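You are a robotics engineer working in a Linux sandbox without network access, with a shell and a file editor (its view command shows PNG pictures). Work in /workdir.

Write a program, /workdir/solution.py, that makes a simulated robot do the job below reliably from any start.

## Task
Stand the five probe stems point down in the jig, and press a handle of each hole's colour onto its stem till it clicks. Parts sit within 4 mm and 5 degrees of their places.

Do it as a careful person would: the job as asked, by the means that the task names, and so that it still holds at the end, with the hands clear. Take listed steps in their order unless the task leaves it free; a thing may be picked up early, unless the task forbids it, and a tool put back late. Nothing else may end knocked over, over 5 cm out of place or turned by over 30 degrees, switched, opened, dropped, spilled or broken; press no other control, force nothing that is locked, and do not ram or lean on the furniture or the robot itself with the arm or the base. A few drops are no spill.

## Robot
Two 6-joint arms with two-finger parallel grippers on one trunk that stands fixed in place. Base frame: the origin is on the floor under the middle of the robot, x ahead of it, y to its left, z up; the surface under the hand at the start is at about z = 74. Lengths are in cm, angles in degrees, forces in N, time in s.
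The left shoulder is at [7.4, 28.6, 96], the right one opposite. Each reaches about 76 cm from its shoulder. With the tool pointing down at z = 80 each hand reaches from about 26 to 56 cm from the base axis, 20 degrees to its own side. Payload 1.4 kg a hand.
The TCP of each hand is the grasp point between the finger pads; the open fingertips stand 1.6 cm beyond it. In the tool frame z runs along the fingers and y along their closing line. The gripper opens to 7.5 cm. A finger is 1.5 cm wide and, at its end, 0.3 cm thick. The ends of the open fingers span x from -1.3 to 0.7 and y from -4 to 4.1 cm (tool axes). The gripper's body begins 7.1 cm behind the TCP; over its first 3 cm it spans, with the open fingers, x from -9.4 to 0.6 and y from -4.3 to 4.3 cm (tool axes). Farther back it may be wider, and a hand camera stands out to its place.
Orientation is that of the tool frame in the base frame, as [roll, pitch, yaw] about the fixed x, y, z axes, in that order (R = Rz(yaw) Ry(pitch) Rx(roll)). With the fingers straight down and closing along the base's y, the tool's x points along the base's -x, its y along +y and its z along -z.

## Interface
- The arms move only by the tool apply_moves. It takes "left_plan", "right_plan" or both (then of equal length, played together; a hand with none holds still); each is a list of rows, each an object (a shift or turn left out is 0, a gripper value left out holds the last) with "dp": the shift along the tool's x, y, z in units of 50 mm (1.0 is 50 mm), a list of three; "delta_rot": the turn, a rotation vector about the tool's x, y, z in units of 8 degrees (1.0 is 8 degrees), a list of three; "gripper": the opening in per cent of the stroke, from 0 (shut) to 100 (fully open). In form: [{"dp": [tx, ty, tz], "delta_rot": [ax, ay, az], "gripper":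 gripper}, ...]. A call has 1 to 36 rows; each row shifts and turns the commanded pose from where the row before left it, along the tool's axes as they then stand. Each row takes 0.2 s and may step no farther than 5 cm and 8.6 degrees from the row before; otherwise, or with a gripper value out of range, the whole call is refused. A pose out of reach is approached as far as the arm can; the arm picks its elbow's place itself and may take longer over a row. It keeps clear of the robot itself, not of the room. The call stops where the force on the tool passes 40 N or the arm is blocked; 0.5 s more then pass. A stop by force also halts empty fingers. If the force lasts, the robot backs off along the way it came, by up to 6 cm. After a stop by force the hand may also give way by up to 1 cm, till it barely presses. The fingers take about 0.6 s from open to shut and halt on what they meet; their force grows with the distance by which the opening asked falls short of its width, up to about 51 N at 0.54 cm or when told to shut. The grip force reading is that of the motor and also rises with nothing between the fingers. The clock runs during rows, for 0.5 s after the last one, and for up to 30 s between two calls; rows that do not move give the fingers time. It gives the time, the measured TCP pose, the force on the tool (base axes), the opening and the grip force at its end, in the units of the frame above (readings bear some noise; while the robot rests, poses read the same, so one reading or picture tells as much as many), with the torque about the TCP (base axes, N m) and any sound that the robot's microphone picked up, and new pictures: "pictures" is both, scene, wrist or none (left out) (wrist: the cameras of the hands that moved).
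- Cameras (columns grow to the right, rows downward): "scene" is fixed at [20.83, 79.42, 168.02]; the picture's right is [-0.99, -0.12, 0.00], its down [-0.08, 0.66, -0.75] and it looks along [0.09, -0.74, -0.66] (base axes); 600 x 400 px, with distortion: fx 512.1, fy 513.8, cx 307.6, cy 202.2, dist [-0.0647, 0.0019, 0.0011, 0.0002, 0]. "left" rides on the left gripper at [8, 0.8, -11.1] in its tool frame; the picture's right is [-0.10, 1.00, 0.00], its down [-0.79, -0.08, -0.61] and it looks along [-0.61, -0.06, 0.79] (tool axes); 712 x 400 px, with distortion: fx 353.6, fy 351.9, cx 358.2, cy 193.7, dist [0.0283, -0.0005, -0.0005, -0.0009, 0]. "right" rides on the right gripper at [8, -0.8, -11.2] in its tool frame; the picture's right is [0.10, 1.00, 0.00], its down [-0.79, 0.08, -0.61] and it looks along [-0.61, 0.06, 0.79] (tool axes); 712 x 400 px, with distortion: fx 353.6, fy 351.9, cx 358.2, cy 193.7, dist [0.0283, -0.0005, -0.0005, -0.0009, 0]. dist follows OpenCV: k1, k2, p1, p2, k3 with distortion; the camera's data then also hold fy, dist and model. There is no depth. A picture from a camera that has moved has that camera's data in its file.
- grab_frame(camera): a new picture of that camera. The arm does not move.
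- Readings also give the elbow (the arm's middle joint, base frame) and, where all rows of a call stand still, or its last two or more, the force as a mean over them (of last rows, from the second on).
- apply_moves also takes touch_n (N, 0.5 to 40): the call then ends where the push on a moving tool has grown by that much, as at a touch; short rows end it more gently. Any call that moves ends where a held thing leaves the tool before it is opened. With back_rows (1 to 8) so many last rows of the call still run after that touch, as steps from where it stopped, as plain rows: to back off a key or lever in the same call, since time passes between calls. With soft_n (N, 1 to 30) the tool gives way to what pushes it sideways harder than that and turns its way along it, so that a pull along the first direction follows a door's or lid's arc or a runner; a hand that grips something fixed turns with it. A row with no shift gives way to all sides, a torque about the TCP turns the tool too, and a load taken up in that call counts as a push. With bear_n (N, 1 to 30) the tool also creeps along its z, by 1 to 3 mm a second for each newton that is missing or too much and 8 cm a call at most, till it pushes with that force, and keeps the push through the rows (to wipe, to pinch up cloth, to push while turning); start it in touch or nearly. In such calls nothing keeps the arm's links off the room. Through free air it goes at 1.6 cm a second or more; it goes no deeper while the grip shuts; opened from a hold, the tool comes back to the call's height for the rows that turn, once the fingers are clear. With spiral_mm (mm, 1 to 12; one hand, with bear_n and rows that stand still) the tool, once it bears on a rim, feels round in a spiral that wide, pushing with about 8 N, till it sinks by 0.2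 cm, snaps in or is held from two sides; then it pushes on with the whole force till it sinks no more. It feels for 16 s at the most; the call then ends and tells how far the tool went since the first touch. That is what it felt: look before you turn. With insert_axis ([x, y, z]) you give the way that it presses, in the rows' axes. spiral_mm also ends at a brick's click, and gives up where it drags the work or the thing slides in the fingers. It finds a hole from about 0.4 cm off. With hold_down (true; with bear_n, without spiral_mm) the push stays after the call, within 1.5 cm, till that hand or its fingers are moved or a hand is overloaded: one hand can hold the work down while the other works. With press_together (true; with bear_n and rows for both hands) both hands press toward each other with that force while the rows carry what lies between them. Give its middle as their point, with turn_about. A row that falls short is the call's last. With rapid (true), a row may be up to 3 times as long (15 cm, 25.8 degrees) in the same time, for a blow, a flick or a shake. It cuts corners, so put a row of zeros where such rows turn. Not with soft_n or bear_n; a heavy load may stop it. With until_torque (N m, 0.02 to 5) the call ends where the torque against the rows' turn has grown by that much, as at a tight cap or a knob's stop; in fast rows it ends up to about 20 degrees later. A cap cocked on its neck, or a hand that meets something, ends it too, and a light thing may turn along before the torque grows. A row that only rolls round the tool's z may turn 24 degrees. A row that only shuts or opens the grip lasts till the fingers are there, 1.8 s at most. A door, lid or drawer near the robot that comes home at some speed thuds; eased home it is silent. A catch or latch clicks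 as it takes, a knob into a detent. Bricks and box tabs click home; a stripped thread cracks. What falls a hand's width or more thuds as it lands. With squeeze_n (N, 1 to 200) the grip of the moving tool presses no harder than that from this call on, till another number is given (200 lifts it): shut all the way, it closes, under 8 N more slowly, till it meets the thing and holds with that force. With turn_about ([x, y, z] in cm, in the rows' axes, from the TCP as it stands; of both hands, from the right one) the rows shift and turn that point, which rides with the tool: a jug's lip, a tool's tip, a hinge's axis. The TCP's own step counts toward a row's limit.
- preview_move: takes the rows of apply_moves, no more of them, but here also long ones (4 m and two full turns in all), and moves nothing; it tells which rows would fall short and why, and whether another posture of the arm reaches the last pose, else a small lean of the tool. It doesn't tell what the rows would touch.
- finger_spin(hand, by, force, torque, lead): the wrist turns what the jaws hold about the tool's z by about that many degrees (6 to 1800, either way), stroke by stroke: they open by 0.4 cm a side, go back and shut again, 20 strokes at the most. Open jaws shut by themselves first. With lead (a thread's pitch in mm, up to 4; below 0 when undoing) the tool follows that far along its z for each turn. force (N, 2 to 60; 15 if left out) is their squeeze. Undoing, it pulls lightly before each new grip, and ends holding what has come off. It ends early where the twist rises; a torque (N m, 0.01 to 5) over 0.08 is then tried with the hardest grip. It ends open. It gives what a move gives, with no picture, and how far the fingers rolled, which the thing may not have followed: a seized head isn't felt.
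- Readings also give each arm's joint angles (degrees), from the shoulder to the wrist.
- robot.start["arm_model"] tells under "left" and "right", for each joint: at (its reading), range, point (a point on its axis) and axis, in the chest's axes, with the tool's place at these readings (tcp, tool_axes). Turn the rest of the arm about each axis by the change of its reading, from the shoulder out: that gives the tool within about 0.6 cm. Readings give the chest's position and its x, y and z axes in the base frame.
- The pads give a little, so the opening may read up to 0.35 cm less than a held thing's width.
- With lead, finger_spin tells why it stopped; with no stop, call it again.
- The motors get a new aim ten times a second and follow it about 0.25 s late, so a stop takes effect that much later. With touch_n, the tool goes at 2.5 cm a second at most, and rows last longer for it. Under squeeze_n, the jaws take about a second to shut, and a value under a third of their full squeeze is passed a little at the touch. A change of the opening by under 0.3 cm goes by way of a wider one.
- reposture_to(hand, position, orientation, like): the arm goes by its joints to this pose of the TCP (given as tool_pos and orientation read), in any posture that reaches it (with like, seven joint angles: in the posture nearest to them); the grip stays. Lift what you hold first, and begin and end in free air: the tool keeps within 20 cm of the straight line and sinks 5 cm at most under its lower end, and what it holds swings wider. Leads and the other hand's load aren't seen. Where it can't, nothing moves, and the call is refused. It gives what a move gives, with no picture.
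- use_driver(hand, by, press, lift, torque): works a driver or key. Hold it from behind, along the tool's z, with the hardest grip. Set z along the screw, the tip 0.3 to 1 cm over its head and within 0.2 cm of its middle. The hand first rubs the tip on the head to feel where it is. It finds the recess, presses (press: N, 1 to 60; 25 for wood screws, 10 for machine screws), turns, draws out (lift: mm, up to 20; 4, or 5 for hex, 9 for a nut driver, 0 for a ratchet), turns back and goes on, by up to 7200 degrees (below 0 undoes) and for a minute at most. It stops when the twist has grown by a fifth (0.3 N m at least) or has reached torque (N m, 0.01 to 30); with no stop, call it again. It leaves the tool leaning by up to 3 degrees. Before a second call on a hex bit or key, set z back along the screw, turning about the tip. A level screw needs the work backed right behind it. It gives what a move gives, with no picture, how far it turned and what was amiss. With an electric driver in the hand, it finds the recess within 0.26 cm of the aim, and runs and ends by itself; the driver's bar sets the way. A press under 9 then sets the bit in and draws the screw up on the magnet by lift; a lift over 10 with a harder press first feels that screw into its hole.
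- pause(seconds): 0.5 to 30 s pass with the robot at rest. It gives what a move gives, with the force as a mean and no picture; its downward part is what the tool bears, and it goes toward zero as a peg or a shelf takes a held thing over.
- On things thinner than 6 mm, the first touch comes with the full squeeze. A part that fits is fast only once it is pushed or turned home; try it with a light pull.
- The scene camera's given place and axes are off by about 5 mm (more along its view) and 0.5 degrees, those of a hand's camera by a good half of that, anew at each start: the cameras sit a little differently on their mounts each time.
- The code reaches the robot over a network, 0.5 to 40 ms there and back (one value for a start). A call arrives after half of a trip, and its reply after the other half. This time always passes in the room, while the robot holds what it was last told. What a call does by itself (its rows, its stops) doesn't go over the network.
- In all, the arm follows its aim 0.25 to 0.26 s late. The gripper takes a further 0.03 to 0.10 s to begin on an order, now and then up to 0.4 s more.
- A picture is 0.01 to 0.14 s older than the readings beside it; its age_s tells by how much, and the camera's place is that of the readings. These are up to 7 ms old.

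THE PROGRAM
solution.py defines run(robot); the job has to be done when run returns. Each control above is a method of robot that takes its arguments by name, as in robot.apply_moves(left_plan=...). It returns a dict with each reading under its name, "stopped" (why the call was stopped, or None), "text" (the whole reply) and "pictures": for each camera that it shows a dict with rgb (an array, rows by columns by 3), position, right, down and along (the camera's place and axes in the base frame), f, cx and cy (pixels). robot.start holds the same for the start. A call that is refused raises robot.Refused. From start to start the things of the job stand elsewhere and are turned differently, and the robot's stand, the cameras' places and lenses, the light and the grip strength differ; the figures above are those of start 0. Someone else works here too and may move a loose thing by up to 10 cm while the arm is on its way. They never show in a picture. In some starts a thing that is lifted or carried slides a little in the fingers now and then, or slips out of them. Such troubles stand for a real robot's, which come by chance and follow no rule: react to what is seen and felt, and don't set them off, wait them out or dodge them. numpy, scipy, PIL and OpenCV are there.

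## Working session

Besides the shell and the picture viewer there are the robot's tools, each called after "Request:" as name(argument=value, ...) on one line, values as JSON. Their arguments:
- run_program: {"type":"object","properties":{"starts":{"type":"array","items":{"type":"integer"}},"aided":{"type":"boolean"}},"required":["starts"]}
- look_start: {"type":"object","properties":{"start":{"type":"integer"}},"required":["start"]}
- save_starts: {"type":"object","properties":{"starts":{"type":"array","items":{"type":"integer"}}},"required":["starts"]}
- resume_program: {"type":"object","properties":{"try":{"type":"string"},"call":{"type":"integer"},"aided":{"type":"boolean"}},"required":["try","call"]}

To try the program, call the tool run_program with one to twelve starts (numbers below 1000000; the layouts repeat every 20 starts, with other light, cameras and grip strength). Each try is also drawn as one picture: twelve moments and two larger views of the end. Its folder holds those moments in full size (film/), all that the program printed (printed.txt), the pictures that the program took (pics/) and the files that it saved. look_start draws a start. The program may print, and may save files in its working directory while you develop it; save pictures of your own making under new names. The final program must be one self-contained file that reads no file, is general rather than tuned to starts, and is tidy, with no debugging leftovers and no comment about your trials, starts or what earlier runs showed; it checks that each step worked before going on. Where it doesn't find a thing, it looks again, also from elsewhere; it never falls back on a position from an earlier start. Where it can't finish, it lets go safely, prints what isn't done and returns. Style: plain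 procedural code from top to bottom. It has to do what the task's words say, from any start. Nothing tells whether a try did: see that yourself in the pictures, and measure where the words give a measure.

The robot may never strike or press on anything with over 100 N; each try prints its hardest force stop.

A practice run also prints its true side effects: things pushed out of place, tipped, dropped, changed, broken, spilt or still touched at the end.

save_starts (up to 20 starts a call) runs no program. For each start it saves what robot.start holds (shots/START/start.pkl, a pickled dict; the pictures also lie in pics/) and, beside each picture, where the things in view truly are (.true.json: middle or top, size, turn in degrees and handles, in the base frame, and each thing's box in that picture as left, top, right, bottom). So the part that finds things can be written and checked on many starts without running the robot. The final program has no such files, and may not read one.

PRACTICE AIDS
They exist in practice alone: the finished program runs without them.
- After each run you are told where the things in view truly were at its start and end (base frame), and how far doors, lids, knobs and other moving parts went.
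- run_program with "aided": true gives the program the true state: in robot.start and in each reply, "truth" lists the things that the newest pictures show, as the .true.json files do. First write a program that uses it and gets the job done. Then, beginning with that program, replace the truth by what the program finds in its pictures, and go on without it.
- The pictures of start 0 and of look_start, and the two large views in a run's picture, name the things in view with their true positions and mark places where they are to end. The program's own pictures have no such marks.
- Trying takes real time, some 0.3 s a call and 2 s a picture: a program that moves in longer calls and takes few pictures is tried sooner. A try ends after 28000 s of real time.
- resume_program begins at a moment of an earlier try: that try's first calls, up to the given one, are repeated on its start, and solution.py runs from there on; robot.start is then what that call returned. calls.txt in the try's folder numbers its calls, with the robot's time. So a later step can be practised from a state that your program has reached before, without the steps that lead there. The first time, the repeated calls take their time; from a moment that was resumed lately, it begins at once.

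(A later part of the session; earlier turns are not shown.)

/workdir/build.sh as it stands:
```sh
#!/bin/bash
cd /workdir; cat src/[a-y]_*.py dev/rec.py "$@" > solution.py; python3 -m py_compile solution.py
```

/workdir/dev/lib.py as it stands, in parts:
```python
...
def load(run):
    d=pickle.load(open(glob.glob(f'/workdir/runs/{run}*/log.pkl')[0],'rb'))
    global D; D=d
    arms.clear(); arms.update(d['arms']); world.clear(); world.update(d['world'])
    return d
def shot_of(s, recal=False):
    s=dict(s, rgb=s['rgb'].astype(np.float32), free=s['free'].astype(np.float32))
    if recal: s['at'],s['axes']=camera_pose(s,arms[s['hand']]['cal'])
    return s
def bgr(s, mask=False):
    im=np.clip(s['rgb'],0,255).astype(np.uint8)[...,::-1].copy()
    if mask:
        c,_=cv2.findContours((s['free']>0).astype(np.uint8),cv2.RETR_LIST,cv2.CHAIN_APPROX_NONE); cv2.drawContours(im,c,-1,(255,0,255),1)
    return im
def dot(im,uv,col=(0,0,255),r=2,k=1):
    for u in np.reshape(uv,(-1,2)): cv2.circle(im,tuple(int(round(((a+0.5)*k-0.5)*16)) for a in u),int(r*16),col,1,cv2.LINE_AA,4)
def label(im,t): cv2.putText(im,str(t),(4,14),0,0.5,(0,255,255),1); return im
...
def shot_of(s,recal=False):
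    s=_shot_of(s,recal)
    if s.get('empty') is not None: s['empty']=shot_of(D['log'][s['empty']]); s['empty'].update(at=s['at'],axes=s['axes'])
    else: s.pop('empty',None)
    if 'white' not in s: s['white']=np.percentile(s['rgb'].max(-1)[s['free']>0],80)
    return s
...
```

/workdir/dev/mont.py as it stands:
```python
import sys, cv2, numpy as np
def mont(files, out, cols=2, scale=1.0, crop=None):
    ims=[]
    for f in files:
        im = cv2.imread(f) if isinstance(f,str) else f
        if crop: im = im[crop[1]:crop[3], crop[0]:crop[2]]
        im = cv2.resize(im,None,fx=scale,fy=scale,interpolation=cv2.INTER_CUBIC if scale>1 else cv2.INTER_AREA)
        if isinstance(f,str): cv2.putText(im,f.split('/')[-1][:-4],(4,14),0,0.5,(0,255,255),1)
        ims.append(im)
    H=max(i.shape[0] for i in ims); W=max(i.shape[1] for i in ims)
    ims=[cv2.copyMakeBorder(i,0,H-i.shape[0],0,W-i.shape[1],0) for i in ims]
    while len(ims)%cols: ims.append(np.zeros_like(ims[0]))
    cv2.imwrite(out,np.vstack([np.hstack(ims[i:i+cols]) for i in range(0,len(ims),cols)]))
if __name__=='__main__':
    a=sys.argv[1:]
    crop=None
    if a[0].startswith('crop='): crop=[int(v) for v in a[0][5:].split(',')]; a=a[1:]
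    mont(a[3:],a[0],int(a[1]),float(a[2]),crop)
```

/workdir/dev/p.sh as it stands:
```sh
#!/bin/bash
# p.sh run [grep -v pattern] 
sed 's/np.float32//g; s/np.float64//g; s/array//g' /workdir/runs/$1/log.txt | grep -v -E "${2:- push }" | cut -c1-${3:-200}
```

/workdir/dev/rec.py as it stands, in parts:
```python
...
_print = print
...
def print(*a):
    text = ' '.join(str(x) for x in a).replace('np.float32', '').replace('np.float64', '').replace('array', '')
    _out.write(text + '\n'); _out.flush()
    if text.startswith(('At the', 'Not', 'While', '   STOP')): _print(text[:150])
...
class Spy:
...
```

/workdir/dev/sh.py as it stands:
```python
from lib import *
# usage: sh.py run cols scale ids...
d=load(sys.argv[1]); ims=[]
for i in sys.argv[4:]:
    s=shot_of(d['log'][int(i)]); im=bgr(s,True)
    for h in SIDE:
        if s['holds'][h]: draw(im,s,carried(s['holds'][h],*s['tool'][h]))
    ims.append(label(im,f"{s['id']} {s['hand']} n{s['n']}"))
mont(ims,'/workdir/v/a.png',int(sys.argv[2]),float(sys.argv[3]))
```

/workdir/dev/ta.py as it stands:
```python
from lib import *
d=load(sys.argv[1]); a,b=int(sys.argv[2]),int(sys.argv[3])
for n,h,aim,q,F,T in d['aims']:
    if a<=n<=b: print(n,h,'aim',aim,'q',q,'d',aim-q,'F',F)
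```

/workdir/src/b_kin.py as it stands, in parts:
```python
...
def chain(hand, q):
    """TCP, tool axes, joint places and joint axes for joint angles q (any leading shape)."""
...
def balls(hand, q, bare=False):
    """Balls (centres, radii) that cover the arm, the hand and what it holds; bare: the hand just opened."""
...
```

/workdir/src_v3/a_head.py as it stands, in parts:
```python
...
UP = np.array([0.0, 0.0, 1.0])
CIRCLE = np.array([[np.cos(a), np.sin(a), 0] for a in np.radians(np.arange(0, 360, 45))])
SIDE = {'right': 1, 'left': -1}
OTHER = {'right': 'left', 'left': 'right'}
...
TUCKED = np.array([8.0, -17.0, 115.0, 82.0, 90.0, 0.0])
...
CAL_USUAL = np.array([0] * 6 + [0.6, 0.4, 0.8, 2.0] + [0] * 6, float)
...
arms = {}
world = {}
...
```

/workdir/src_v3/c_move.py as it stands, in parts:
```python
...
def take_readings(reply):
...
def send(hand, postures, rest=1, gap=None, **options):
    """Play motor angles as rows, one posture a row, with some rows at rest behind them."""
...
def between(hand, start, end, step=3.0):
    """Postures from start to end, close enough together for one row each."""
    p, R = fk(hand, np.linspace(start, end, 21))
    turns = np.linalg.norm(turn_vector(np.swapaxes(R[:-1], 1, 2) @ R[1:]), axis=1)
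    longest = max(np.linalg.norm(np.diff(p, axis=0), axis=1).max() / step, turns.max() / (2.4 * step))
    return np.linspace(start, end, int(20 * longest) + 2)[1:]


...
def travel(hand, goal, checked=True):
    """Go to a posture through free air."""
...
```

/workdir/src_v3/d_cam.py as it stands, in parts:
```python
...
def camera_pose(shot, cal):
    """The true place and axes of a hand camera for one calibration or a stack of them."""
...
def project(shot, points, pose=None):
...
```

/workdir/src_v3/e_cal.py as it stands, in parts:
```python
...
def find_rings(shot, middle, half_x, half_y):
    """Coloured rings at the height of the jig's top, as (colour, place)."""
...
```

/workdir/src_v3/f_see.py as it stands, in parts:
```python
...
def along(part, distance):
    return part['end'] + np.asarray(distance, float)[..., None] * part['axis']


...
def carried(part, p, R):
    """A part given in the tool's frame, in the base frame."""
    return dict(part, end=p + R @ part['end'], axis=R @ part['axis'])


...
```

```bash
cd /workdir && cat > dev/t21.py <<'E'
from lib import *
# run:id ... zoom at the stem's tip and ring
ims=[]
for a in sys.argv[1:]:
    run,i=a.split(':'); d=load(run); s=shot_of(d['log'][int(i)]); nx=d['log'][int(i)+1]
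    h=OTHER[s['hand']]; 
    k=min(j for j in d['snap'] if j>s['n']); held=d['snap'][k]['arms'][h]['holds']
    part=carried(held,*s['tool'][h])
    hole=min(world['holes'],key=lambda o:np.linalg.norm(o['at']-part['end']))
    c=project(s,hole['at']+UP).astype(int); K=5; off=c-[45,45]
    im=cv2.resize(cv2.copyMakeBorder(bgr(s),200,200,200,200,0)[off[1]+200:off[1]+290,off[0]+200:off[0]+290],None,fx=K,fy=K,interpolation=cv2.INTER_CUBIC)
    dot(im,project(s,part['end'])-off,(0,255,0),3,K); dot(im,project(s,along(part,[2,3,4]))-off,(0,255,0),2,K)
    dot(im,project(s,hole['at']+1.28*CIRCLE)-off,(255,0,255),2,K); dot(im,project(s,hole['at'])-off,(255,0,255),2,K)
    print(a,'end-hole',part['end']-hole['at'],'cam',s['at']-hole['at'], 'anchor', s['at']-camera_pose(s,arms[s['hand']]['cal'])[0], 'q',d['snap'][k]['arms'][h]['q'],'cal',arms[h]['cal'][:10])
    ims.append(label(im,a[4:]))
mont(ims,'/workdir/v/a.png',3,1)
E
cd dev; for r in 9 13 14 16 28 12; do ./p.sh 025_start$r XXX 60 | grep -E "measure|PUSHED" | grep -B1 "PUSHED stem" | grep -v '^--' | paste - - | awk '{printf "%s:%s ", $2, $(NF-1)}'; echo; done; python3 t21.py 025_start18:81 025_start18:109
```

```text
32:3.72 40:3.97 48:3.85 57:3.95 65:0.78 67:0.55 69:0.54 71:0.53 74:1.01 76:1.18 79:1.06 81:0.91 93:0.77 95:0.80 97:0.75 99:0.78 102:0.78 104:4.26 
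32:4.21 40:3.97 48:3.71 56:0.39 58:0.24 60:0.26 62:0.23 65:0.50 67:3.70 76:4.04 
34:4.38 42:4.07 50:3.80 62:0.55 64:0.39 66:0.46 68:0.50 71:0.50 73:3.76 82:0.67 84:0.52 86:0.55 88:0.53 91:0.55 93:3.83 
32:3.92 40:3.88 48:3.86 58:4.04 66:0.87 68:0.95 70:0.89 72:0.77 75:0.71 77:3.68 
32:3.87 40:3.89 50:3.68 59:4.18 67:0.44 69:0.31 71:0.29 73:0.28 76:0.60 78:3.75 
34:3.83 42:4.19 50:3.98 60:3.70 68:4.28 
025_start18:81 end-hole [ 0.06 -0.05  1.47] cam [-10.76  12.08  22.76] anchor [-0.06 -0.22 -0.19] q [ 51.64  52.6   72.53  -9.88 128.55  18.48] cal [-0.73 -0.17 -0.21 -0.98 -0.23 -2.36  0.43  0.29  1.01  2.23]
025_start18:109 end-hole [ 0.01 -0.02  1.29] cam [-10.67  12.13  22.88] anchor [-0.04 -0.23 -0.19] q [ 49.78  50.04  85.9  -34.71 118.94   7.43] cal [-0.73 -0.17 -0.21 -0.98 -0.23 -2.36  0.43  0.29  1.01  2.23]
```

View /workdir/v/a.png

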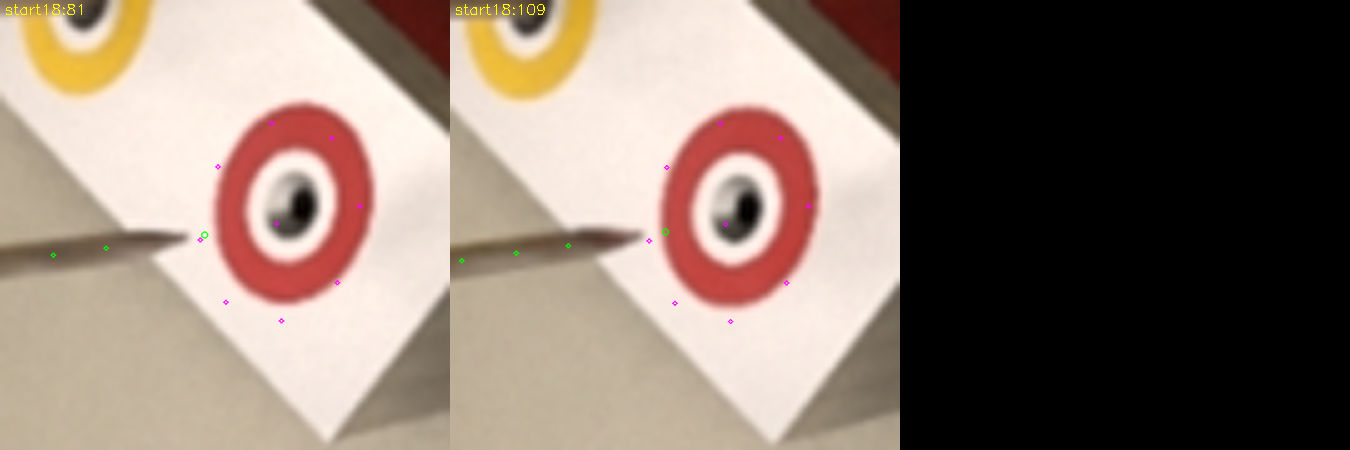

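```bash
cd /workdir/dev && cat > t22.py <<'E'
from lib import *
for a in sys.argv[1:]:
    run,i=a.split(':'); d=load(run); s=shot_of(d['log'][int(i)]); e=d['log'][d['log'][int(i)]['empty']]
    e=shot_of(e)
    print(a,'dq',s['q']-e['q'],'at logged',e['at'],s['at'])
    raw=shot_of(d['log'][e['id']],True)
    for nm,x in (('empty raw',raw),('empty anch',dict(e,at=s['at'])),('now',dict(s,free=e['free']))):
        places={h['colour']:h['at'] for h in world['holes']}
        print('  ',nm,[(n,(at-places[n]).round(2).tolist()) for n,at in find_rings(x,world['jig'],5,14)])
E
python3 t22.py 025_start18:81 025_start9:65 025_start13:56 025_start14:62 025_start16:66 025_start28:67 025_start12:68; python3 sh.py 025_start18 2 1 79 81
```

```text
025_start18:81 dq [-0.04  0.14 -0.32 -0.14 -0.12  0.21] at logged [ 42.84  26.16 102.16] [ 42.89  25.99 101.99]
   empty raw [('red', [-0.06, 0.17, 0.17])]
   empty anch [('red', [-0.08, 0.09, 0.17])]
   now [('red', [-0.38, 0.13, 0.17])]
025_start9:65 dq [-0.11  0.09 -0.13 -0.12 -0.14 -0.02] at logged [ 44.38  19.84 102.8 ] [ 44.38  19.65 102.72]
   empty raw [('red', [-0.0, 0.17, 0.09]), ('yellow', [-0.0, 0.18, 0.09]), ('green', [-0.01, 0.2, 0.09])]
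   empty anch [('red', [-0.03, 0.04, 0.09]), ('yellow', [-0.03, 0.08, 0.09]), ('green', [-0.04, 0.1, 0.09])]
   now [('red', [-0.21, 0.07, 0.09]), ('yellow', [-0.23, 0.13, 0.09]), ('green', [-0.25, 0.19, 0.09])]
025_start13:56 dq [-0.12  0.07 -0.11 -0.16 -0.16  0.14] at logged [ 43.75  20.4  102.98] [ 43.75  20.27 102.98]
   empty raw [('red', [0.0, 0.13, 0.0]), ('yellow', [0.0, 0.12, 0.0])]
   empty anch [('yellow', [-0.0, -0.0, 0.0]), ('red', [-0.0, 0.01, 0.0])]
   now [('red', [-0.18, -0.02, 0.0]), ('yellow', [-0.2, -0.02, 0.0])]
025_start14:62 dq [-0.11  0.1  -0.27  0.01 -0.06  0.04] at logged [ 40.24  19.91 102.72] [ 40.17  19.83 102.78]
   empty raw [('yellow', [0.06, 0.08, -0.06]), ('red', [0.05, 0.09, -0.06]), ('green', [0.08, 0.07, -0.06])]
   empty anch [('yellow', [0.02, -0.04, -0.06]), ('red', [0.0, -0.02, -0.06]), ('green', [0.04, -0.06, -0.06])]
   now [('yellow', [-0.19, 0.01, -0.06]), ('red', [-0.19, 0.01, -0.06]), ('green', [-0.18, 0.01, -0.06])]
025_start16:66 dq [-0.14  0.11 -0.88 -0.08 -0.16  0.01] at logged [ 42.64  18.86 101.95] [ 42.7  18.8 101.8]
   empty raw [('red', [-0.05, 0.06, 0.15])]
   empty anch [('red', [-0.06, 0.09, 0.15])]
   now [('red', [-0.86, 0.38, 0.15])]
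025_start28:67 dq [-0.01 -0.06 -0.02 -0.26 -0.04  0.16] at logged [ 41.28  29.43 103.03] [ 41.19  29.35 103.17]
   empty raw [('red', [0.09, 0.07, -0.14])]
   empty anch [('red', [0.06, -0.08, -0.14])]
   now [('red', [-0.15, -0.04, -0.14])]
025_start12:68 dq [-0.05  0.16 -0.31 -0.16 -0.09  0.19] at logged [ 38.28  18.65 102.18] [ 38.23  18.53 102.24]
   empty raw [('red', [0.06, 0.12, -0.06])]
   empty anch [('red', [0.02, -0.03, -0.06])]
   now [('red', [-0.24, 0.02, -0.06])]
```

View /workdir/v/a.png

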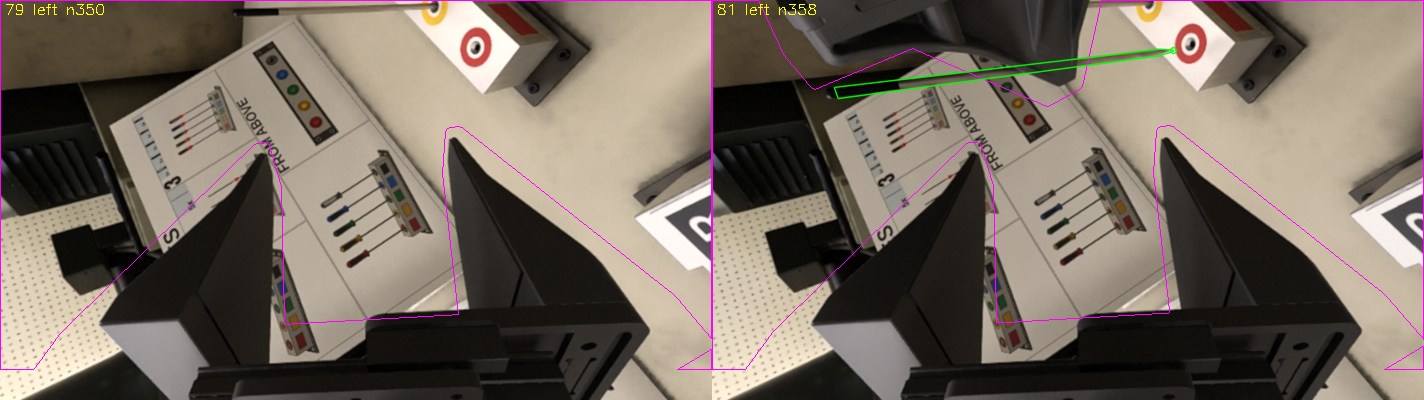

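```bash
cd /workdir/dev && python3 - <<'E'
from lib import *
d=load('025_start10')
for n,kw,r in d['trace']:
    if n in (46,47,48): print(n,r['text'][:900],'\n', r['right_tool_pos'], r['left_elbow'])
E
./p.sh 025_start18 XXX 150 | sed -n '/== blue blue/,$p' | grep -v " push " | head -30; python3 ta.py 025_start18 875 895
```

```text
46 t: 74.4
left_tool_pos: [40.65, -9.99, 85.09]
left_orientation: [134.2, 32.1, 116.1]
left_ft_force: [3.7, -8.6, -2.2]
left_ft_torque: [-0.01, 0.13, -0.03]
left_finger_gap: 7.5
left_grasp_force: 0.0
left_joint angles: [62.0, 48.0, 0.0, 79.8, 18.5, 134.8, -2.3]
left_elbow: [16.09, 10.91, 113.69]
left hand out of reach, approached as far as the arm can: row 16 (row 16: the arm would meet the other arm; short by 0.3 cm and 4.0 degrees)
right_tool_pos: [21.05, -27.48, 99.77]
right_orientation: [179.8, 0.2, -172.4]
right_ft_force: [1.6, 1.1, 2.1]
right_ft_torque: [0.06, -0.02, -0.08]
right_finger_gap: 7.5
right_grasp_force: 0.0
right_joint angles: [8.9, -16.6, 0.0, 114.6, 81.8, 89.8, 1.3]
right_elbow: [0.5, -30.91, 121.32]
left joints allow a turn about the tool's z of: [0.0, -120.0]
chest position: [-0.01, 0.01, 96.0]
chest axes: [[1.0, 0.0, 0.0], [0.0, 1.0, 0.0], [0.0, 0.0, 1.0]] 
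 [21.05, -27.48, 99.77] [16.09, 10.91, 113.69]
47 t: 75.5
left_tool_pos: [40.72, -10.06, 85.19]
left_orientation: [133.8, 32.0, 115.5]
left_ft_force: [3.3, -6.4, -2.4]
left_mean force: [3.52, -7.27, -1.86]
left_ft_torque: [-0.01, 0.11, -0.02]
left_finger_gap: 7.5
left_grasp_force: 0.0
left_joint angles: [62.0, 47.9, 0.0, 79.9, 18.1, 134.8, -3.0]
left_elbow: [16.09, 10.91, 113.69]
right_tool_pos: [21.04, -27.49, 99.77]
right_orientation: [179.8, 0.2, -172.4]
right_ft_force: [0.5, 0.3, 1.8]
right_mean force: [1.91, 0.74, 1.51]
right_ft_torque: [0.07, 0.0, -0.06]
right_finger_gap: 7.5
right_grasp_force: 0.1
right_joint angles: [8.9, -16.6, 0.0, 114.6, 81.8, 89.8, 1.3]
right_elbow: [0.5, -30.91, 121.32]
left joints allow a turn about the tool's z of: [0.0, -120.0]
chest position: [-0.01, 0.01, 96.0]
chest axes: [[1.0, 0.0, 0.0], [0.0, 1.0, 0.0], [0.0, 0.0, 1.0]] 
 [21.04, -27.49, 99.77] [16.09, 10.91, 113.69]
48 t: 76.6
left_tool_pos: [40.71, -10.06, 85.2]
left_orientation: [133.8, 32.0, 115.5]
left_ft_force: [3.5, -7.8, -1.5]
left_mean force: [3.51, -7.2, -1.67]
left_ft_torque: [0.01, 0.09, -0.02]
left_finger_gap: 7.5
left_grasp_force: 0.1
left_joint angles: [62.0, 47.9, 0.0, 79.9, 18.1, 134.8, -3.0]
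left_elbow: [16.09, 10.91, 113.69]
right_tool_pos: [21.04, -27.49, 99.76]
right_orientation: [179.8, 0.2, -172.4]
right_ft_force: [1.7, 1.4, 1.4]
right_mean force: [1.72, 0.88, 1.53]
right_ft_torque: [0.05, 0.02, -0.04]
right_finger_gap: 7.5
right_grasp_force: 0.1
right_joint angles: [8.9, -16.6, 0.0, 114.6, 81.8, 89.8, 1.3]
right_elbow: [0.5, -30.91, 121.32]
left joints allow a turn about the tool's z of: [0.0, -120.0]
chest position: [-0.01, 0.01, 96.0]
chest axes: [[1.0, 0.0, 0.0], [0.0, 1.0, 0.0], [0.0, 0.0, 1.0]] 
 [21.04, -27.49, 99.76] [16.09, 10.91, 113.69]
== blue blue n 831 t 1311.9
   grip ((23.35370240117998), ('right', -10, (0.0))) 18 room 3.5
   examine 174 right [32.46 11.15 76.07] [-0.23  0.97 -0.01] [['f0.88 s0.90 e0.70', 'f0.84 s1.00 e0.59'], ['f0.63 s0.91 e0.73', 'f0.60 s1.00 e0.63']]
      truth {'centre': [32.0, 11.6, 75.7], 'yaw': 97.0, 'tilt': 90}
   grip ((23.363642467057623), ('right', -10, (0.0))) 18 room 3.4
   low 175 [ 0.15 -0.14 -0.  ] ['f0.96 s1.00 e0.81']
   down 843 [-0.07  0.07 -0.21] [-0.1  0.2  4.2]
   shut 1.6 [-0.08  0.07 -0.21]
   lifted 176 [3.   0.16 0.03] [-0.98 -0.02  0.18] ['f0.80 s0.37 e0.84']
   watch left 345 sight -90.0 [-50.  38.  28. -90.] seen 1.00 [ 4.25 26.45 76.88 48.34 42.79 50.86]
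   measure 178 [-0.09 -0.   -0.21] [-0.09 -0.   -0.51] ['f0.76 s0.32 e0.70']
   measure 179 [ 0.03  0.   -0.04] [0.04 0.   0.21] ['f0.81 s0.31 e0.80']
   stem 181 [-0.2   0.11 -0.57] [('left', 'f0.58 s1.00 e0.22'), ('right', 'f0.25 s0.30 e0.26')]
   PUSHED blue nudge [0. 0. 0.] deep -0.05 False
   measure 184 [ 0.08 -0.   -0.1 ] [0.01 0.   0.04] ['f0.78 s0.30 e0.76']
   measure 185 [-0.03 -0.   -0.05] [0.05 0.   0.3 ] ['f0.77 s0.28 e0.74']
   stem 187 [-0.34  0.27 -0.63] [('left', 'f0.57 s1.00 e0.20'), ('right', 'f0.24 s0.31 e0.22')]
   SOUND 889 heard: snap
   PUSHED blue nudge [0. 0. 0.] deep 2.46 True
At the blue hole: a pose is out of reach of the right arm.
While clearing the right arm: a pose is out of reach of the right arm.
While clearing the right arm: no free way for the right arm.
While clearing the right arm: no free way for the right arm.
== blue blue n 895 t 1397.7
   watch right 2674 sight 0 [ 0. 38. 20. 75.] seen 1.00 [ 26.77  11.05 106.39  13.1   88.47  94.  ]
At the blue hole: no free way for the right arm.
While clearing the right arm: a pose is out of reach of the right arm.
While clearing the right arm: no free way for the right arm.
While clearing the right arm: no free way for the right arm.
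== blue blue n 898 t 1404.1
875 right aim [ 45.58  36.2  114.32 -73.56 133.6   -8.81] q [ 45.16  35.61 113.86 -72.72 133.56  -8.37] d [ 0.42  0.59  0.47 -0.84  0.04 -0.43] F [0.4, -1.0, 3.9]
876 right aim [ 45.64  37.   114.39 -74.62 133.68  -8.85] q [ 45.16  36.33 113.89 -73.34 133.57  -8.32] d [ 0.48  0.67  0.5  -1.28  0.11 -0.53] F [0.9, -1.4, 3.5]
880 right aim [ 46.26  38.55 114.65 -77.38 134.49  -9.37] q [ 45.59  37.78 114.3  -76.38 133.62  -8.51] d [ 0.67  0.77  0.35 -1.    0.87 -0.86] F [0.2, -0.3, 3.2]
881 right aim [ 46.46  39.49 114.58 -78.08 135.06  -9.78] q [ 45.93  38.72 114.27 -76.95 134.15  -8.94] d [ 0.53  0.77  0.3  -1.14  0.91 -0.85] F [-0.5, -1.6, 3.5]
882 right aim [ 45.49  40.63 114.59 -79.42 135.2   -9.76] q [ 45.39  39.72 114.35 -77.88 134.12  -8.91] d [ 0.1   0.91  0.24 -1.54  1.08 -0.85] F [-0.6, -0.5, 3.1]
883 right aim [ 45.83  41.88 114.54 -80.94 135.34  -9.74] q [ 45.54  41.04 114.39 -79.55 134.35  -8.91] d [ 0.29  0.84  0.15 -1.39  0.98 -0.84] F [-1.7, -0.9, 2.6]
884 right aim [ 45.98  42.99 114.43 -81.95 135.27  -9.73] q [ 45.67  42.15 114.38 -80.8  134.48  -8.92] d [ 0.3   0.84  0.05 -1.14  0.79 -0.8 ] F [-0.5, -0.5, 3.7]
885 right aim [ 46.09  44.03 113.74 -82.69 133.94  -9.71] q [ 45.74  43.33 114.31 -81.63 134.25  -9.03] d [ 0.35  0.7  -0.57 -1.07 -0.31 -0.68] F [-2.4, -3.2, 3.2]
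886 right aim [ 46.14  45.3  113.55 -83.87 133.78  -9.6 ] q [ 45.75  44.24 114.27 -83.56 133.9   -8.97] d [ 0.39  1.07 -0.72 -0.31 -0.12 -0.62] F [-3.0, -4.3, 4.4]
887 right aim [ 46.18  45.14 113.73 -81.2  134.18  -9.5 ] q [ 45.7   44.3  114.26 -83.59 133.74  -9.06] d [ 0.48  0.84 -0.53  2.4   0.44 -0.44] F [-2.4, -3.1, 4.0]
888 right aim [ 46.22  45.03 113.95 -78.35 134.78  -9.38] q [ 45.76  44.31 114.21 -83.48 133.9   -9.16] d [ 0.45  0.72 -0.26  5.13  0.88 -0.22] F [-2.7, -2.2, 4.6]
889 right aim [ 46.24  44.95 114.28 -75.26 135.41  -9.16] q [ 45.75  44.26 114.02 -82.59 133.93  -9.08] d [ 0.49  0.69  0.26  7.33  1.47 -0.08] F [-0.6, -1.7, 1.8]
890 right aim [ 45.75  44.26 114.02 -82.59 133.93  -9.08] q [ 45.52  44.31 113.98 -82.99 133.87  -9.12] d [ 0.23 -0.05  0.04  0.4   0.06  0.05] F [0.0, 0.3, 2.6]
893 right aim [ 45.75  44.26 114.02 -82.59 133.93  -9.08] q [ 45.55  44.32 114.   -83.   133.8   -9.14] d [ 0.2  -0.06  0.02  0.41  0.13  0.06] F [-0.5, 0.5, 1.5]
894 right aim [ 45.55  44.32 114.   -83.   133.8   -9.14] q [ 45.46  44.31 113.98 -82.95 133.72  -9.11] d [ 0.09  0.02  0.02 -0.05  0.08 -0.03] F [-0.2, 0.9, 0.2]
895 left aim [  8. -17. 115.  82.  90.   0.] q [  7.45 -16.73 114.86  80.97  89.41   0.45] d [ 0.55 -0.27  0.14  1.03  0.59 -0.45] F [3.4, -0.2, 2.1]
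```

```bash
cd /workdir/dev && ./p.sh 025_start14 XXX 150 | sed -n '/== green green/,$p' | grep -v " push " | cut -c1-140
```

```text
== green green n 443 t 701.5
   grip ((24.40837590746657), ('right', -5, (-12.0))) 26 room 4.4
   examine 98 right [37.95 10.77 76.94] [-0.06  1.    0.03] [['f0.56 s1.00 e0.47', 'f0.59 s1.00 e0.49'], ['f0.43 s1.00 e0.18', 'f0.46 s1.00 
      truth {'centre': [39.0, 10.1, 75.7], 'yaw': 85.0, 'tilt': 90}
   grip ((20.659289519561057), ('right', 0, (-12.0))) 25 room 3.5
   low 99 [0.08 0.02 0.  ] ['f0.59 s1.00 e0.49']
   down 455 [-0.07 -0.53 -0.28] [-6.4 -6.4  1.4]
   shut 0.0 [-0.38 -0.82 -0.5 ]
At the green hole: the fingers did not close on the green handle.
== green green n 459 t 734.9
   survey 100 left [37.95 10.77] black [(([31.53, 10.81]), 'f0.54 s1.00 e0.69'), (([45.16, 13.9 ]), 'f0.42 s1.00 e0.08')]
   survey 100 left [37.95 10.77] blue []
   survey 100 left [37.95 10.77] green [(([38.86, 10.9 ]), 'f0.80 s1.00 e0.61')]
   survey 100 left [37.95 10.77] yellow [(([27.93, 10.74]), 'f0.74 s1.00 e0.74'), (([45.94,  3.6 ]), 'f0.33 s0.74 e0.59')]
   survey 100 left [37.95 10.77] red [(([35.15, 10.91]), 'f0.74 s1.00 e0.52')]
   grip ((30.457263587528228), ('left', 20, (0.0))) 22 room 0.9
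   examine 102 left [39.03 11.01 75.31] [-0.06  1.    0.02] [['f0.91 s0.57 e0.83', 'f0.96 s1.00 e0.91'], ['f0.70 s0.55 e0.65', 'f0.64 s1.00 
      truth {'centre': [39.8, 10.3, 75.7], 'yaw': 174.0, 'tilt': 90}
   grip ((29.513627125487062), ('left', 20, (0.0))) 23 room 0.9
   low 103 [-0.03 -0.01 -0.  ] ['f0.90 s1.00 e0.65']
   down 472 [ 0.25 -0.03 -0.36] [-0.5  2.2  6.3]
   shut 1.63 [ 0.28 -0.05 -0.3 ]
   lifted 104 [2.49 0.01 1.7 ] [-0.94 -0.03 -0.35] ['f0.58 s0.35 e0.57']
   watch right 972 sight 70.0 [70. 38. 24. 90.] seen 1.00 [ 8.41 47.13 46.19 75.14 38.41 22.41]
   measure 106 [ 0.03 -0.    0.3 ] [-0.17  0.    0.47] ['f0.70 s0.42 e0.77']
   measure 107 [ 0.11 -0.   -0.03] [-0.21  0.    0.59] ['f0.75 s0.32 e0.81']
   stem 109 [ 0.07  0.15 -0.43] [('right', 'f0.53 s1.00 e0.22'), ('left', 'f0.53 s0.32 e0.42')]
   SOUND 499 heard: snap
   PUSHED green nudge [0. 0. 0.] deep 2.62 True
   shows 112 green green f0.81 s0.72 e0.70 off -0.31
== red red n 505 t 800.5
   grip ((10.515651743797594), ('left', 20, (0.0))) 36 room 2.9
   examine 114 left [35.55 10.88 75.48] [-0.02  1.    0.02] [['f0.90 s0.56 e0.81', 'f0.95 s1.00 e0.86'], ['f0.70 s0.53 e0.68', 'f0.62 s1.00 
      truth {'centre': [36.3, 10.3, 75.7], 'yaw': 84.0, 'tilt': 90}
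   grip ((11.405691859212528), ('left', 20, (0.0))) 36 room 2.6
   low 115 [ 0.03 -0.04 -0.  ] ['f0.90 s1.00 e0.67']
   down 517 [ 0.46  0.02 -0.34] [-0.4  1.5  6.5]
   shut 1.63 [ 0.55  0.1  -0.3 ]
   lifted 116 [ 2.27 -0.08  1.73] [-0.93 -0.02 -0.37] ['f0.57 s0.35 e0.57']
   watch right 1040 sight 70.0 [ 70.  38.  28. 105.] seen 1.00 [14.71 37.44 64.51 53.77 37.22 50.56]
   measure 118 [ 0.09 -0.    0.19] [-0.07  0.    0.19] ['f0.68 s0.39 e0.74']
   measure 119 [ 0.06 -0.   -0.01] [-0.02  0.    0.04] ['f0.70 s0.35 e0.78']
   stem 121 [-0.16 -0.02 -0.44] [('right', 'f0.58 s1.00 e0.21'), ('left', 'f0.51 s0.35 e0.42')]
   SOUND 543 heard: snap
   PUSHED red nudge [0. 0. 0.] deep 2.49 True
   shows 124 red red f0.71 s1.00 e0.64 off -0.54
== black black n 549 t 859.0
   grip ((10.065716323989582), ('left', 30, (0.0))) 31 room 5.3
   examine 126 left [32.02 10.5  75.36] [-0.02  1.    0.02] [['f0.47 s0.45 e0.58', 'f0.63 s1.00 e0.69'], ['f0.25 s0.34 e0.00', 'f0.43 s0.99 
      truth {'centre': [32.7, 10.0, 75.7], 'yaw': 83.0, 'tilt': 90}
   grip ((12.049171119604102), ('left', 30, (0.0))) 28 room 5.3
   low 127 [-0.01  0.01  0.  ] ['f0.61 s1.00 e0.76']
   down 560 [ 0.51 -0.08 -0.31] [-2.6  0.7  7.9]
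   shut 1.63 [ 0.57 -0.06 -0.28]
   lifted 128 [2.05 0.01 2.18] [-0.85 -0.   -0.52] ['f0.68 s0.34 e0.67']
   watch right 411 sight 70.0 [ 60.  38.  20. 105.] seen 1.00 [-2.82 33.97 80.51 51.71 34.72 38.05]
   measure 130 [ 0.29 -0.   -0.01] [-0.01  0.    0.02] ['f0.78 s0.26 e0.84']
   measure 131 [ 0.3  -0.    0.09] [-0.01  0.    0.01] ['f0.78 s0.27 e0.70']
   stem 133 [-0.18  0.45 -0.36] [('right', 'f0.48 s0.96 e0.01'), ('left', 'f0.40 s0.41 e0.22')]
   PUSHED black nudge [0. 0. 0.] deep 0.36 False
   measure 136 [-0.07  0.   -0.17] [ 0.04 -0.   -0.07] ['f0.77 s0.28 e0.80']
   measure 137 [ 0.24 -0.    0.1 ] [ 0.01  0.   -0.02] ['f0.82 s0.29 e0.81']
   stem 139 [-0.1   0.58 -0.52] [('right', 'f0.47 s1.00 e0.26'), ('left', 'f0.38 s0.33 e0.28')]
   SOUND 603 heard: snap
   PUSHED black nudge [0. 0. 0.] deep 2.88 True
   shows 142 black black f0.72 s1.00 e0.45 off -0.44
== yellow yellow n 609 t 933.9
   grip ((14.332154753028384), ('right', -5, (0.0))) 31 room 3.3
   examine 144 right [28.86 10.44 75.93] [-0.04  1.    0.  ] [['f0.86 s1.00 e0.88', 'f0.89 s0.87 e0.83'], ['f0.58 s1.00 e0.44', 'f0.59 s0.86
      truth {'centre': [29.4, 9.7, 75.7], 'yaw': 84.0, 'tilt': 90}
   grip ((14.17212413009803), ('right', -5, (0.0))) 30 room 3.7
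   low 145 [-0.17  0.07  0.  ] ['f0.89 s1.00 e0.81']
   down 621 [-0.1  -0.08 -0.49] [ 0.4 -1.2  5. ]
   shut 1.6 [-0.17 -0.06 -0.47]
   lifted 146 [3.08 0.1  0.54] [-1.   -0.01  0.09] ['f0.78 s0.38 e0.80']
   watch left 512 sight -85.0 [-65.  38.  24. -90.] seen 1.00 [ 1.5  39.61 58.46 72.   36.23 22.54]
   measure 148 [ 0.03 -0.   -0.34] [-0.01 -0.   -0.16] ['f0.78 s0.34 e0.79']
   measure 149 [-0.01 -0.   -0.05] [0.02 0.   0.27] ['f0.75 s0.32 e0.82']
   stem 151 [-0.02 -0.33 -0.51] [('left', 'f0.51 s1.00 e0.23'), ('right', 'f0.29 s0.23 e0.29')]
   PUSHED yellow nudge [0. 0. 0.] deep -0.06 False
   measure 154 [-0.   -0.   -0.13] [0.03 0.   0.3 ] ['f0.78 s0.34 e0.78']
   measure 155 [-0.04 -0.   -0.04] [-0.01 -0.   -0.13] ['f0.81 s0.32 e0.88']
   stem 157 [-0.33 -0.03 -0.49] [('left', 'f0.51 s1.00 e0.23'), ('right', 'f0.32 s0.30 e0.28')]
   SOUND 668 heard: snap
   PUSHED yellow nudge [0. 0. 0.] deep 2.37 True
   shows 160 yellow yellow f0.83 s0.53 e0.78 off -0.57
== blue blue n 674 t 1020.2
   grip ((30.630935202066098), ('right', -5, (6.0))) 15 room 2.3
   examine 162 right [25.5  10.29 76.83] [0.09 0.92 0.39] [['f0.67 s1.00 e0.54', 'f0.32 s0.97 e0.40'], ['f0.53 s0.90 e0.00', 'f0.22 s0.96 e0
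      truth {'centre': [25.8, 9.8, 75.7], 'yaw': 9.0, 'tilt': 91}
   grip ((8.360384399122212), ('right', 20, (0.0))) 48 room 3.6
   low 163 [-0.31  0.   -0.  ] ['f0.48 s0.81 e0.44']
   down 686 [-0.04 -0.03  0.28] [-0.4 -4.7  2.1]
   shut 1.6 [-0.07  0.03  0.31]
   lifted 164 [ 2.87 -0.07  1.07] [-0.94  0.   -0.35] ['f0.65 s0.34 e0.54']
   watch left 453 sight -85.0 [ -55.   38.   28. -105.] seen 1.00 [10.58 17.82 96.3  32.23 34.72 66.42]
   measure 166 [-0.09 -0.   -0.1 ] [-1.35  0.    4.13] ['f0.64 s0.23 e0.64']
   measure 167 [0.17 0.   0.23] [ 0.09 -0.   -0.3 ] ['f0.62 s0.20 e0.67']
   stem 169 [-0.   -0.26 -0.41] [('left', 'f0.52 s0.95 e0.02'), ('right', 'f0.56 s0.41 e0.24')]
   PUSHED blue nudge [0. 0. 0.] deep 1.44 False
   shows 172 blue blue f0.81 s0.82 e0.55 off -0.62
== blue blue n 722 t 1088.1
   watch right 3098 sight 0 [ 0. 38. 20. 45.] seen 1.00 [28.59  5.23 98.04 35.43 99.43 61.45]
   shows 173 blue blue f0.76 s0.78 e0.68 off -0.02
   SOUND 735 heard: snap
   AGAIN right True
== blue blue n 738 t 1114.2
   watch right 3098 sight 0 [ 0. 38. 20. 45.] seen 1.00 [28.59  5.23 98.04 35.43 99.43 61.45]
   shows 175 blue blue f0.79 s0.88 e0.65 off -0.29
   watch left 2796 sight 0 [  0.  38.  20. -45.] seen 1.00 [33.26 10.64 92.72 34.85 94.28 69.95]
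   shows 176 green green f0.83 s1.00 e0.70 off -0.12
```

```bash
cd /workdir/dev && cat > t23.py <<'E'
from lib import *
import glob
def apart(ql,qr):
    a,ra=balls('left',ql); b,rb=balls('right',qr)
    D=np.linalg.norm(a[:,None]-b,axis=-1)-ra[:,None]-rb
    i,j=np.unravel_index(np.argmin(D),D.shape); return D.min(),i,j,a[i],b[j]
d=load('025_start10')
for a in arms.values(): a.update(holds=None,gap=7.5)
print(apart(np.array([62,48,80,18,135,-3.]),TUCKED))
print(apart(np.array([62.4,47,81.5,16.5,135,-7.]),TUCKED))
for r in sorted(glob.glob('/workdir/runs/02[2-5]*')):
    d=load(r.split('/')[-1]+'/../'+r.split('/')[-1]) if False else load(r.split('/')[-1]) if r[-2:]!='t1' and r[-2:]!='t2' else pickle.load(open(r+'/log.pkl','rb'))
    for a in arms.values(): a.update(holds=None,gap=3.0)
    best=[]; short=[]
    for n,kw,rep in d['trace']:
        if 'out of reach' in rep['text'] or 'short by' in rep['text']: short.append((n,[l for l in rep['text'].split('\n') if 'short' in l]))
        ql,qr=(np.delete(rep[h+'_joint angles'],2) for h in ('left','right'))
        best.append((*apart(ql,qr)[:3],n))
    print(r[-11:],['%.1f b%d/%d n%d'%b for b in sorted(best)[:1]],short)
E
python3 t23.py
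```

```text
(np.float64(6.0218920424573446), np.int64(33), np.int64(4), array([ 31.53, -15.89,  98.81]), array([ 24.3 , -22.83, 104.3 ]))
(np.float64(5.659596823182018), np.int64(33), np.int64(4), array([ 31.05, -15.78,  99.1 ]), array([ 24.3 , -22.83, 104.3 ]))
/022_start0 ['3.6 b7/0 n424'] []
/023_start1 ['3.3 b7/0 n235'] []
/023_start2 ['2.6 b7/0 n112'] []
/023_start3 ['3.4 b7/0 n113'] []
/023_start4 ['3.4 b7/0 n275'] []
/023_start5 ['3.5 b7/0 n302'] []
/023_start6 ['2.7 b11/14 n446'] []
/024_start1 ['3.5 b11/14 n459'] []
/024_start2 ['2.3 b7/0 n236'] []
/024_start7 ['3.0 b7/2 n310'] []
/024_start8 ['3.3 b7/0 n262'] []
025_start10 ['6.3 b33/14 n51'] [(46, ['left hand out of reach, approached as far as the arm can: row 16 (row 16: the arm would meet the other arm; short by 0.3 cm and 4.0 degrees)'])]
025_start11 ['3.2 b7/0 n155'] []
025_start12 ['3.2 b7/2 n241'] []
025_start13 ['3.4 b7/2 n192'] []
025_start14 ['2.8 b7/2 n293'] [(678, ['right hand out of reach, approached as far as the arm can: row 3 (row 3: the arm would meet the other arm; short by 1.1 cm and 0.0 degrees)'])]
025_start15 ['3.7 b7/0 n161'] []
025_start16 ['3.4 b7/2 n292'] []
025_start17 ['3.7 b7/2 n116'] []
025_start18 ['2.9 b7/0 n543'] []
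025_start19 ['3.6 b7/0 n199'] []
025_start28 ['2.9 b7/0 n202'] []
/025_start9 ['2.8 b7/2 n305'] []
```

```bash
cd /workdir && cat > dev/x_resync.py <<'E'

def run(robot):
    robot = Spy(robot)
    world.update(robot=robot, holes=[], sightings=[], seen=[], likely={}, failed=[], snapped=False)
    for hand in SIDE:
        arms[hand] = {'cal': CAL_USUAL.copy(), 'play': np.zeros(6), 'holds': None}
    take_readings(robot.start)
    for hand in ('left', 'right'):
        arms[hand]['aim'] = arms[hand]['q']
        travel(hand, np.r_[arms[hand]['q'][0], TUCKED[1:]], checked=False)
        travel(hand, TUCKED, checked=False)
    def go(hand, goal):
        r = send(hand, between(hand, arms[hand]['aim'], goal), 3)
        _print(hand, 'aim-q', arms[hand]['aim'] - arms[hand]['q'], [l for l in r['text'].split('\n') if 'short' in l], [k for k in r if 'reach' in k or 'short' in k], r['t'])
        return r
    A = np.array([51.09, 40, 55.38, 61.86, 131.2, 60.82]); B = np.array([75.48, 20.15, 106.26, 5, 138.12, -65.])
    for mode in ('q', 'reposture'):
        go('left', A)
        r = go('left', B)
        arms['left']['aim'] = arms['left']['q']
        if mode == 'reposture':
            r = take_readings(robot.reposture_to(hand='left', position=r['left_tool_pos'], orientation=r['left_orientation'], like=r['left_joint angles']))
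            _print(r['text'][:700], arms['left']['aim'] - arms['left']['q'])
        go('left', A); go('left', TUCKED); go('left', A); go('left', TUCKED)
    for T in ([-10, -17, 115, 82, 90, 0], [-10, -24, 112, 88 - 5, 90, 0]):
        go('right', np.array(T, float))
        go('left', A)
        r = go('left', B)
        _print(arms['left']['q'])
        if 'short' in r['text']:
            arms['left']['aim'] = arms['left']['q']
            r = take_readings(robot.reposture_to(hand='left', position=r['left_tool_pos'], orientation=r['left_orientation'], like=r['left_joint angles']))
E
./build.sh dev/x_resync.py
```

```text
(no output)
```

Request:
run_program(starts=[10], aided=true)

```text
start 10: the program ran to its end; ended at 84 s after 23 calls; force stops 0; side effects: none; picture: runs/026_start10/film.png
truly, at the start (base frame, cm): probe stem middle [30.7, -25.4, 76.6], turned 96.0 degrees; probe stem middle [34.3, -25.2, 76.6], turned 96.0 degrees; probe stem middle [37.9, -25.0, 76.6], turned 96.0 degrees; probe stem middle [41.4, -24.2, 76.6], turned 96.0 degrees; probe stem middle [45.0, -23.9, 76.6], turned 96.0 degrees; red handle middle [41.1, -3.3, 75.7], turned 78.0 degrees; yellow handle middle [33.9, -2.6, 75.7], turned 78.0 degrees; green handle middle [44.7, -3.7, 75.7], turned 78.0 degrees; blue handle middle [30.4, -2.2, 75.7], turned 78.0 degrees; black handle middle [37.5, -3.0, 75.7], turned 78.0 degrees; stem rest middle [37.9, -24.8, 75.4], turned -84.0 degrees; red hose plug middle [30.2, 15.0, 74.7], turned 90.0 degrees; handle board middle [37.5, -3.0, 74.5], turned -96.0 degrees; blue hose plug middle [38.8, 15.0, 74.7], turned 90.0 degrees; yellow hose plug middle [34.5, 19.0, 74.7], turned 90.0 degrees; green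 hose plug middle [43.1, 19.0, 74.7], turned 90.0 degrees
truly, at the end (base frame, cm): probe stem middle [30.7, -25.4, 76.6], turned 96.0 degrees; probe stem middle [34.3, -25.2, 76.6], turned 96.0 degrees; probe stem middle [37.9, -25.0, 76.6], turned 96.0 degrees; probe stem middle [41.4, -24.2, 76.6], turned 96.0 degrees; probe stem middle [45.0, -23.9, 76.6], turned 96.0 degrees; red handle middle [41.1, -3.3, 75.7], turned 78.0 degrees; yellow handle middle [33.9, -2.6, 75.7], turned 78.0 degrees; green handle middle [44.7, -3.7, 75.7], turned 78.0 degrees; blue handle middle [30.4, -2.2, 75.7], turned 78.0 degrees; black handle middle [37.5, -3.0, 75.7], turned 78.0 degrees; handle board middle [37.5, -3.0, 74.5], turned -96.0 degrees; stem rest middle [37.9, -24.8, 75.4], turned -84.0 degrees; red hose plug middle [30.2, 15.0, 74.7], turned 90.0 degrees; blue hose plug middle [38.8, 15.0, 74.7], turned 90.0 degrees; yellow hose plug middle [34.5, 19.0, 74.7], turned 90.0 degrees; green hose plug middle [43.1, 19.0, 74.7], turned 90.0 degrees
left aim-q [-0.    0.45  0.4  -1.59  0.84  0.4 ] [] [] 11.4
left aim-q [ 0.32 -1.2   0.4  -1.08  0.99 -0.69] [] [] 16.4
left aim-q [-0.45  2.93 -1.65  1.25 -1.41  0.36] [] [] 21.3
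left aim-q [0.68 0.91 0.27 0.92 0.21 0.28] [] [] 25.6
left aim-q [ 0.07  3.13 -2.16 -0.06  0.7   0.66] [] [] 30.0
left aim-q [ 0.38  1.15  0.32  0.63  0.4  -0.02] [] [] 34.3
left aim-q [-0.11  2.66 -0.93 -0.68  0.6   0.22] [] [] 38.6
left aim-q [ 0.05 -0.32  0.48 -0.32 -0.06 -0.21] [] [] 43.5
t: 44.2
left_tool_pos: [31.91, -9.67, 99.3]
left_orientation: [116.5, -7.4, 67.1]
left_ft_force: [0.0, -0.4, 0.4]
left_ft_torque: [-0.03, 0.03, 0.0]
left_finger_gap: 7.5
left_grasp_force: 0.1
left_joint angles: [75.4, 20.5, 0.0, 106.0, 5.0, 138.1, -64.9]
left_elbow: [8.79, 19.1, 120.7]
right_tool_pos: [20.98, -27.93, 99.74]
right_orientation: [179.9, 0.1, -172.6]
right_ft_force: [2.7, 0.0, 1.2]
right_ft_torque: [0.01, -0.05, -0.06]
right_finger_gap: 7.5
right_grasp_force: 0.1
right_joint angles: [7.8, -16.8, 0.0, 114.8, 81.8, 89.9, 0.3]
right_elbow: [0.4, -30.8, 121.3]
chest position: [-0.01, 0.01, 96.0]
chest axes: [[1.0, 0.0, 0.0], [0.0, 1.0, 0.0], [0.0, 0.0, 1.0]] [ 0.07 -0.11 -0.06  0.21  0.05  0.07]
left aim-q [-0.18  1.   -0.46  0.49 -0.64  0.65] [] [] 49.2
left aim-q [-0.61 -0.52  0.54  0.67 -0.51 -0.91] [] [] 53.5
left aim-q [ 0.24  1.32 -1.38 -0.12  1.11  1.08] [] [] 57.8
left aim-q [-0.2  -0.39  0.38  0.6  -0.6  -0.4 ] [] [] 62.1
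right aim-q [-0.61 -0.25  0.07  0.18 -0.1  -0.51] [] [] 63.9
left aim-q [ 0.    0.99 -0.98 -1.1   0.93  0.38] [] [] 68.2
left aim-q [ 0.26 -1.79  1.14 -1.16  0.71 -0.76] [] [] 73.1
[ 75.22  21.94 105.12   6.16 137.41 -64.24]
right aim-q [-0.3  -0.32 -0.47  0.39 -0.07 -0.49] [] [] 74.6
left aim-q [-0.14  1.1  -0.51  0.47 -0.64  0.49] [] [] 79.5
left aim-q [ 0.32 -1.29  0.28 -0.59  0.96 -0.79] [] [] 84.5
[ 75.16  21.44 105.98   5.59 137.16 -64.21]
```

```bash
cd /workdir/dev && python3 ta.py 025_start14 674 686; python3 - <<'E'
from lib import *
for run,n in (('025_start10',47),('025_start14',678)):
    d=load(run)
    for a in arms.values(): a.update(holds=None)
    rep=[r for k,kw,r in d['trace'] if k==n][0]
    for h in SIDE: arms[h]['gap']=rep[h+'_finger_gap']
    ql,qr=(np.delete(rep[h+'_joint angles'],2) for h in ('left','right'))
    a,ra=balls('left',ql); b,rb=balls('right',qr)
    D=np.linalg.norm(a[:,None]-b,axis=-1)-ra[:,None]-rb
    print(run,ql,qr,arms['left']['gap'],arms['right']['gap'])
    for k in np.argsort(D.ravel())[:6]:
        i,j=np.unravel_index(k,D.shape); print('  %.1f'%D[i,j],i,j,a[i],b[j])
    print('  left cam',a[27],'right cam',b[27], 'cross', chain('left',ql)[2][3], chain('right',qr)[2][3])
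E
```

```text
675 left aim [  8. -17. 115.  82.  90.   0.] q [  7.93 -17.17 114.61  82.05  89.11   0.83] d [ 0.07  0.17  0.39 -0.05  0.89 -0.83] F [3.0, 0.5, 1.4]
676 right aim [ 58.6   61.26  44.2   73.7   83.76 -37.21] q [ 58.79  59.64  45.64  72.66  84.58 -36.95] d [-0.19  1.62 -1.45  1.04 -0.82 -0.27] F [-6.8, -10.1, -1.6]
678 right aim [ 64.74  51.02  64.37  63.    83.9  -31.03] q [ 63.5   54.14  60.25  65.61  84.51 -33.23] d [ 1.24 -3.12  4.12 -2.62 -0.61  2.2 ] F [5.3, 9.9, 0.3]
680 right aim [ 64.19  44.84  74.46  57.99  90.54 -23.83] q [ 63.13  47.7   71.17  59.78  89.78 -26.37] d [ 1.06 -2.87  3.29 -1.79  0.75  2.53] F [3.9, 7.9, -0.6]
681 right aim [ 65.45  48.62  75.78  54.22  91.39 -20.94] q [ 63.6   48.61  73.14  55.7   90.85 -23.49] d [ 1.85  0.01  2.64 -1.48  0.53  2.55] F [0.7, -1.4, 2.5]
682 right aim [ 66.78  51.64  71.37  53.01  90.3  -20.66] q [ 65.2   51.8   69.76  54.77  90.74 -22.77] d [ 1.58 -0.16  1.6  -1.76 -0.44  2.11] F [-3.3, -7.8, 1.1]
684 right aim [ 68.62  50.14  76.25  48.67  93.58 -29.35] q [ 66.93  51.52  73.96  49.98  93.02 -30.29] d [ 1.69 -1.38  2.28 -1.31  0.56  0.93] F [1.2, 2.7, -0.3]
685 right aim [ 68.87  53.27  73.12  48.41  93.91 -28.  ] q [ 67.02  53.11  72.14  49.67  93.18 -30.19] d [ 1.85  0.17  0.99 -1.27  0.74  2.19] F [-3.0, -7.0, 1.6]
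686 right aim [ 69.17  55.15  73.47  47.81  94.1  -26.51] q [ 67.41  55.03  71.97  49.17  93.6  -29.04] d [ 1.75  0.11  1.5  -1.36  0.51  2.53] F [-0.4, -4.7, 2.1]
025_start10 [ 62.   47.9  79.9  18.1 134.8  -3. ] [  8.9 -16.6 114.6  81.8  89.8   1.3] 7.5 7.5
  5.6 33 4 [ 31.54 -15.9   98.94] [ 24.51 -22.43 104.37]
  5.8 33 6 [ 31.54 -15.9   98.94] [ 27.69 -21.58 108.27]
  6.3 33 14 [ 31.54 -15.9   98.94] [ 29.09 -22.35 108.39]
  6.5 33 2 [ 31.54 -15.9   98.94] [ 23.27 -22.97 101.83]
  7.1 33 16 [ 31.54 -15.9   98.94] [ 27.04 -22.8  108.33]
  7.1 32 6 [ 27.79  -9.16 102.87] [ 27.69 -21.58 108.27]
  left cam [28.19 -2.49 87.24] right cam [ 12.9  -29.25 111.44] cross [ 28.9  -13.07  97.29] [ 25.35 -26.97 116.43]
025_start14 [  8.  -17.2 114.7  82.1  89.1   0.8] [ 63.5  54.   60.4  65.5  84.5 -33.3] 7.51 2.82
  3.7 13 32 [ 26.98  23.1  107.98] [ 27.32  13.15 106.58]
  4.7 11 33 [ 23.49  23.71 104.31] [29.33 17.2  99.19]
  5.0 15 32 [ 28.31  23.99 108.02] [ 27.32  13.15 106.58]
  5.0 13 33 [ 26.98  23.1  107.98] [29.33 17.2  99.19]
  5.3 17 32 [ 26.23  24.27 108.1 ] [ 27.32  13.15 106.58]
  5.5 11 32 [ 23.49  23.71 104.31] [ 27.32  13.15 106.58]
  left cam [ 11.84  29.47 112.21] right cam [27.45  0.45 93.78] cross [ 25.14  27.31 116.57] [27.49 13.11 99.45]
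```

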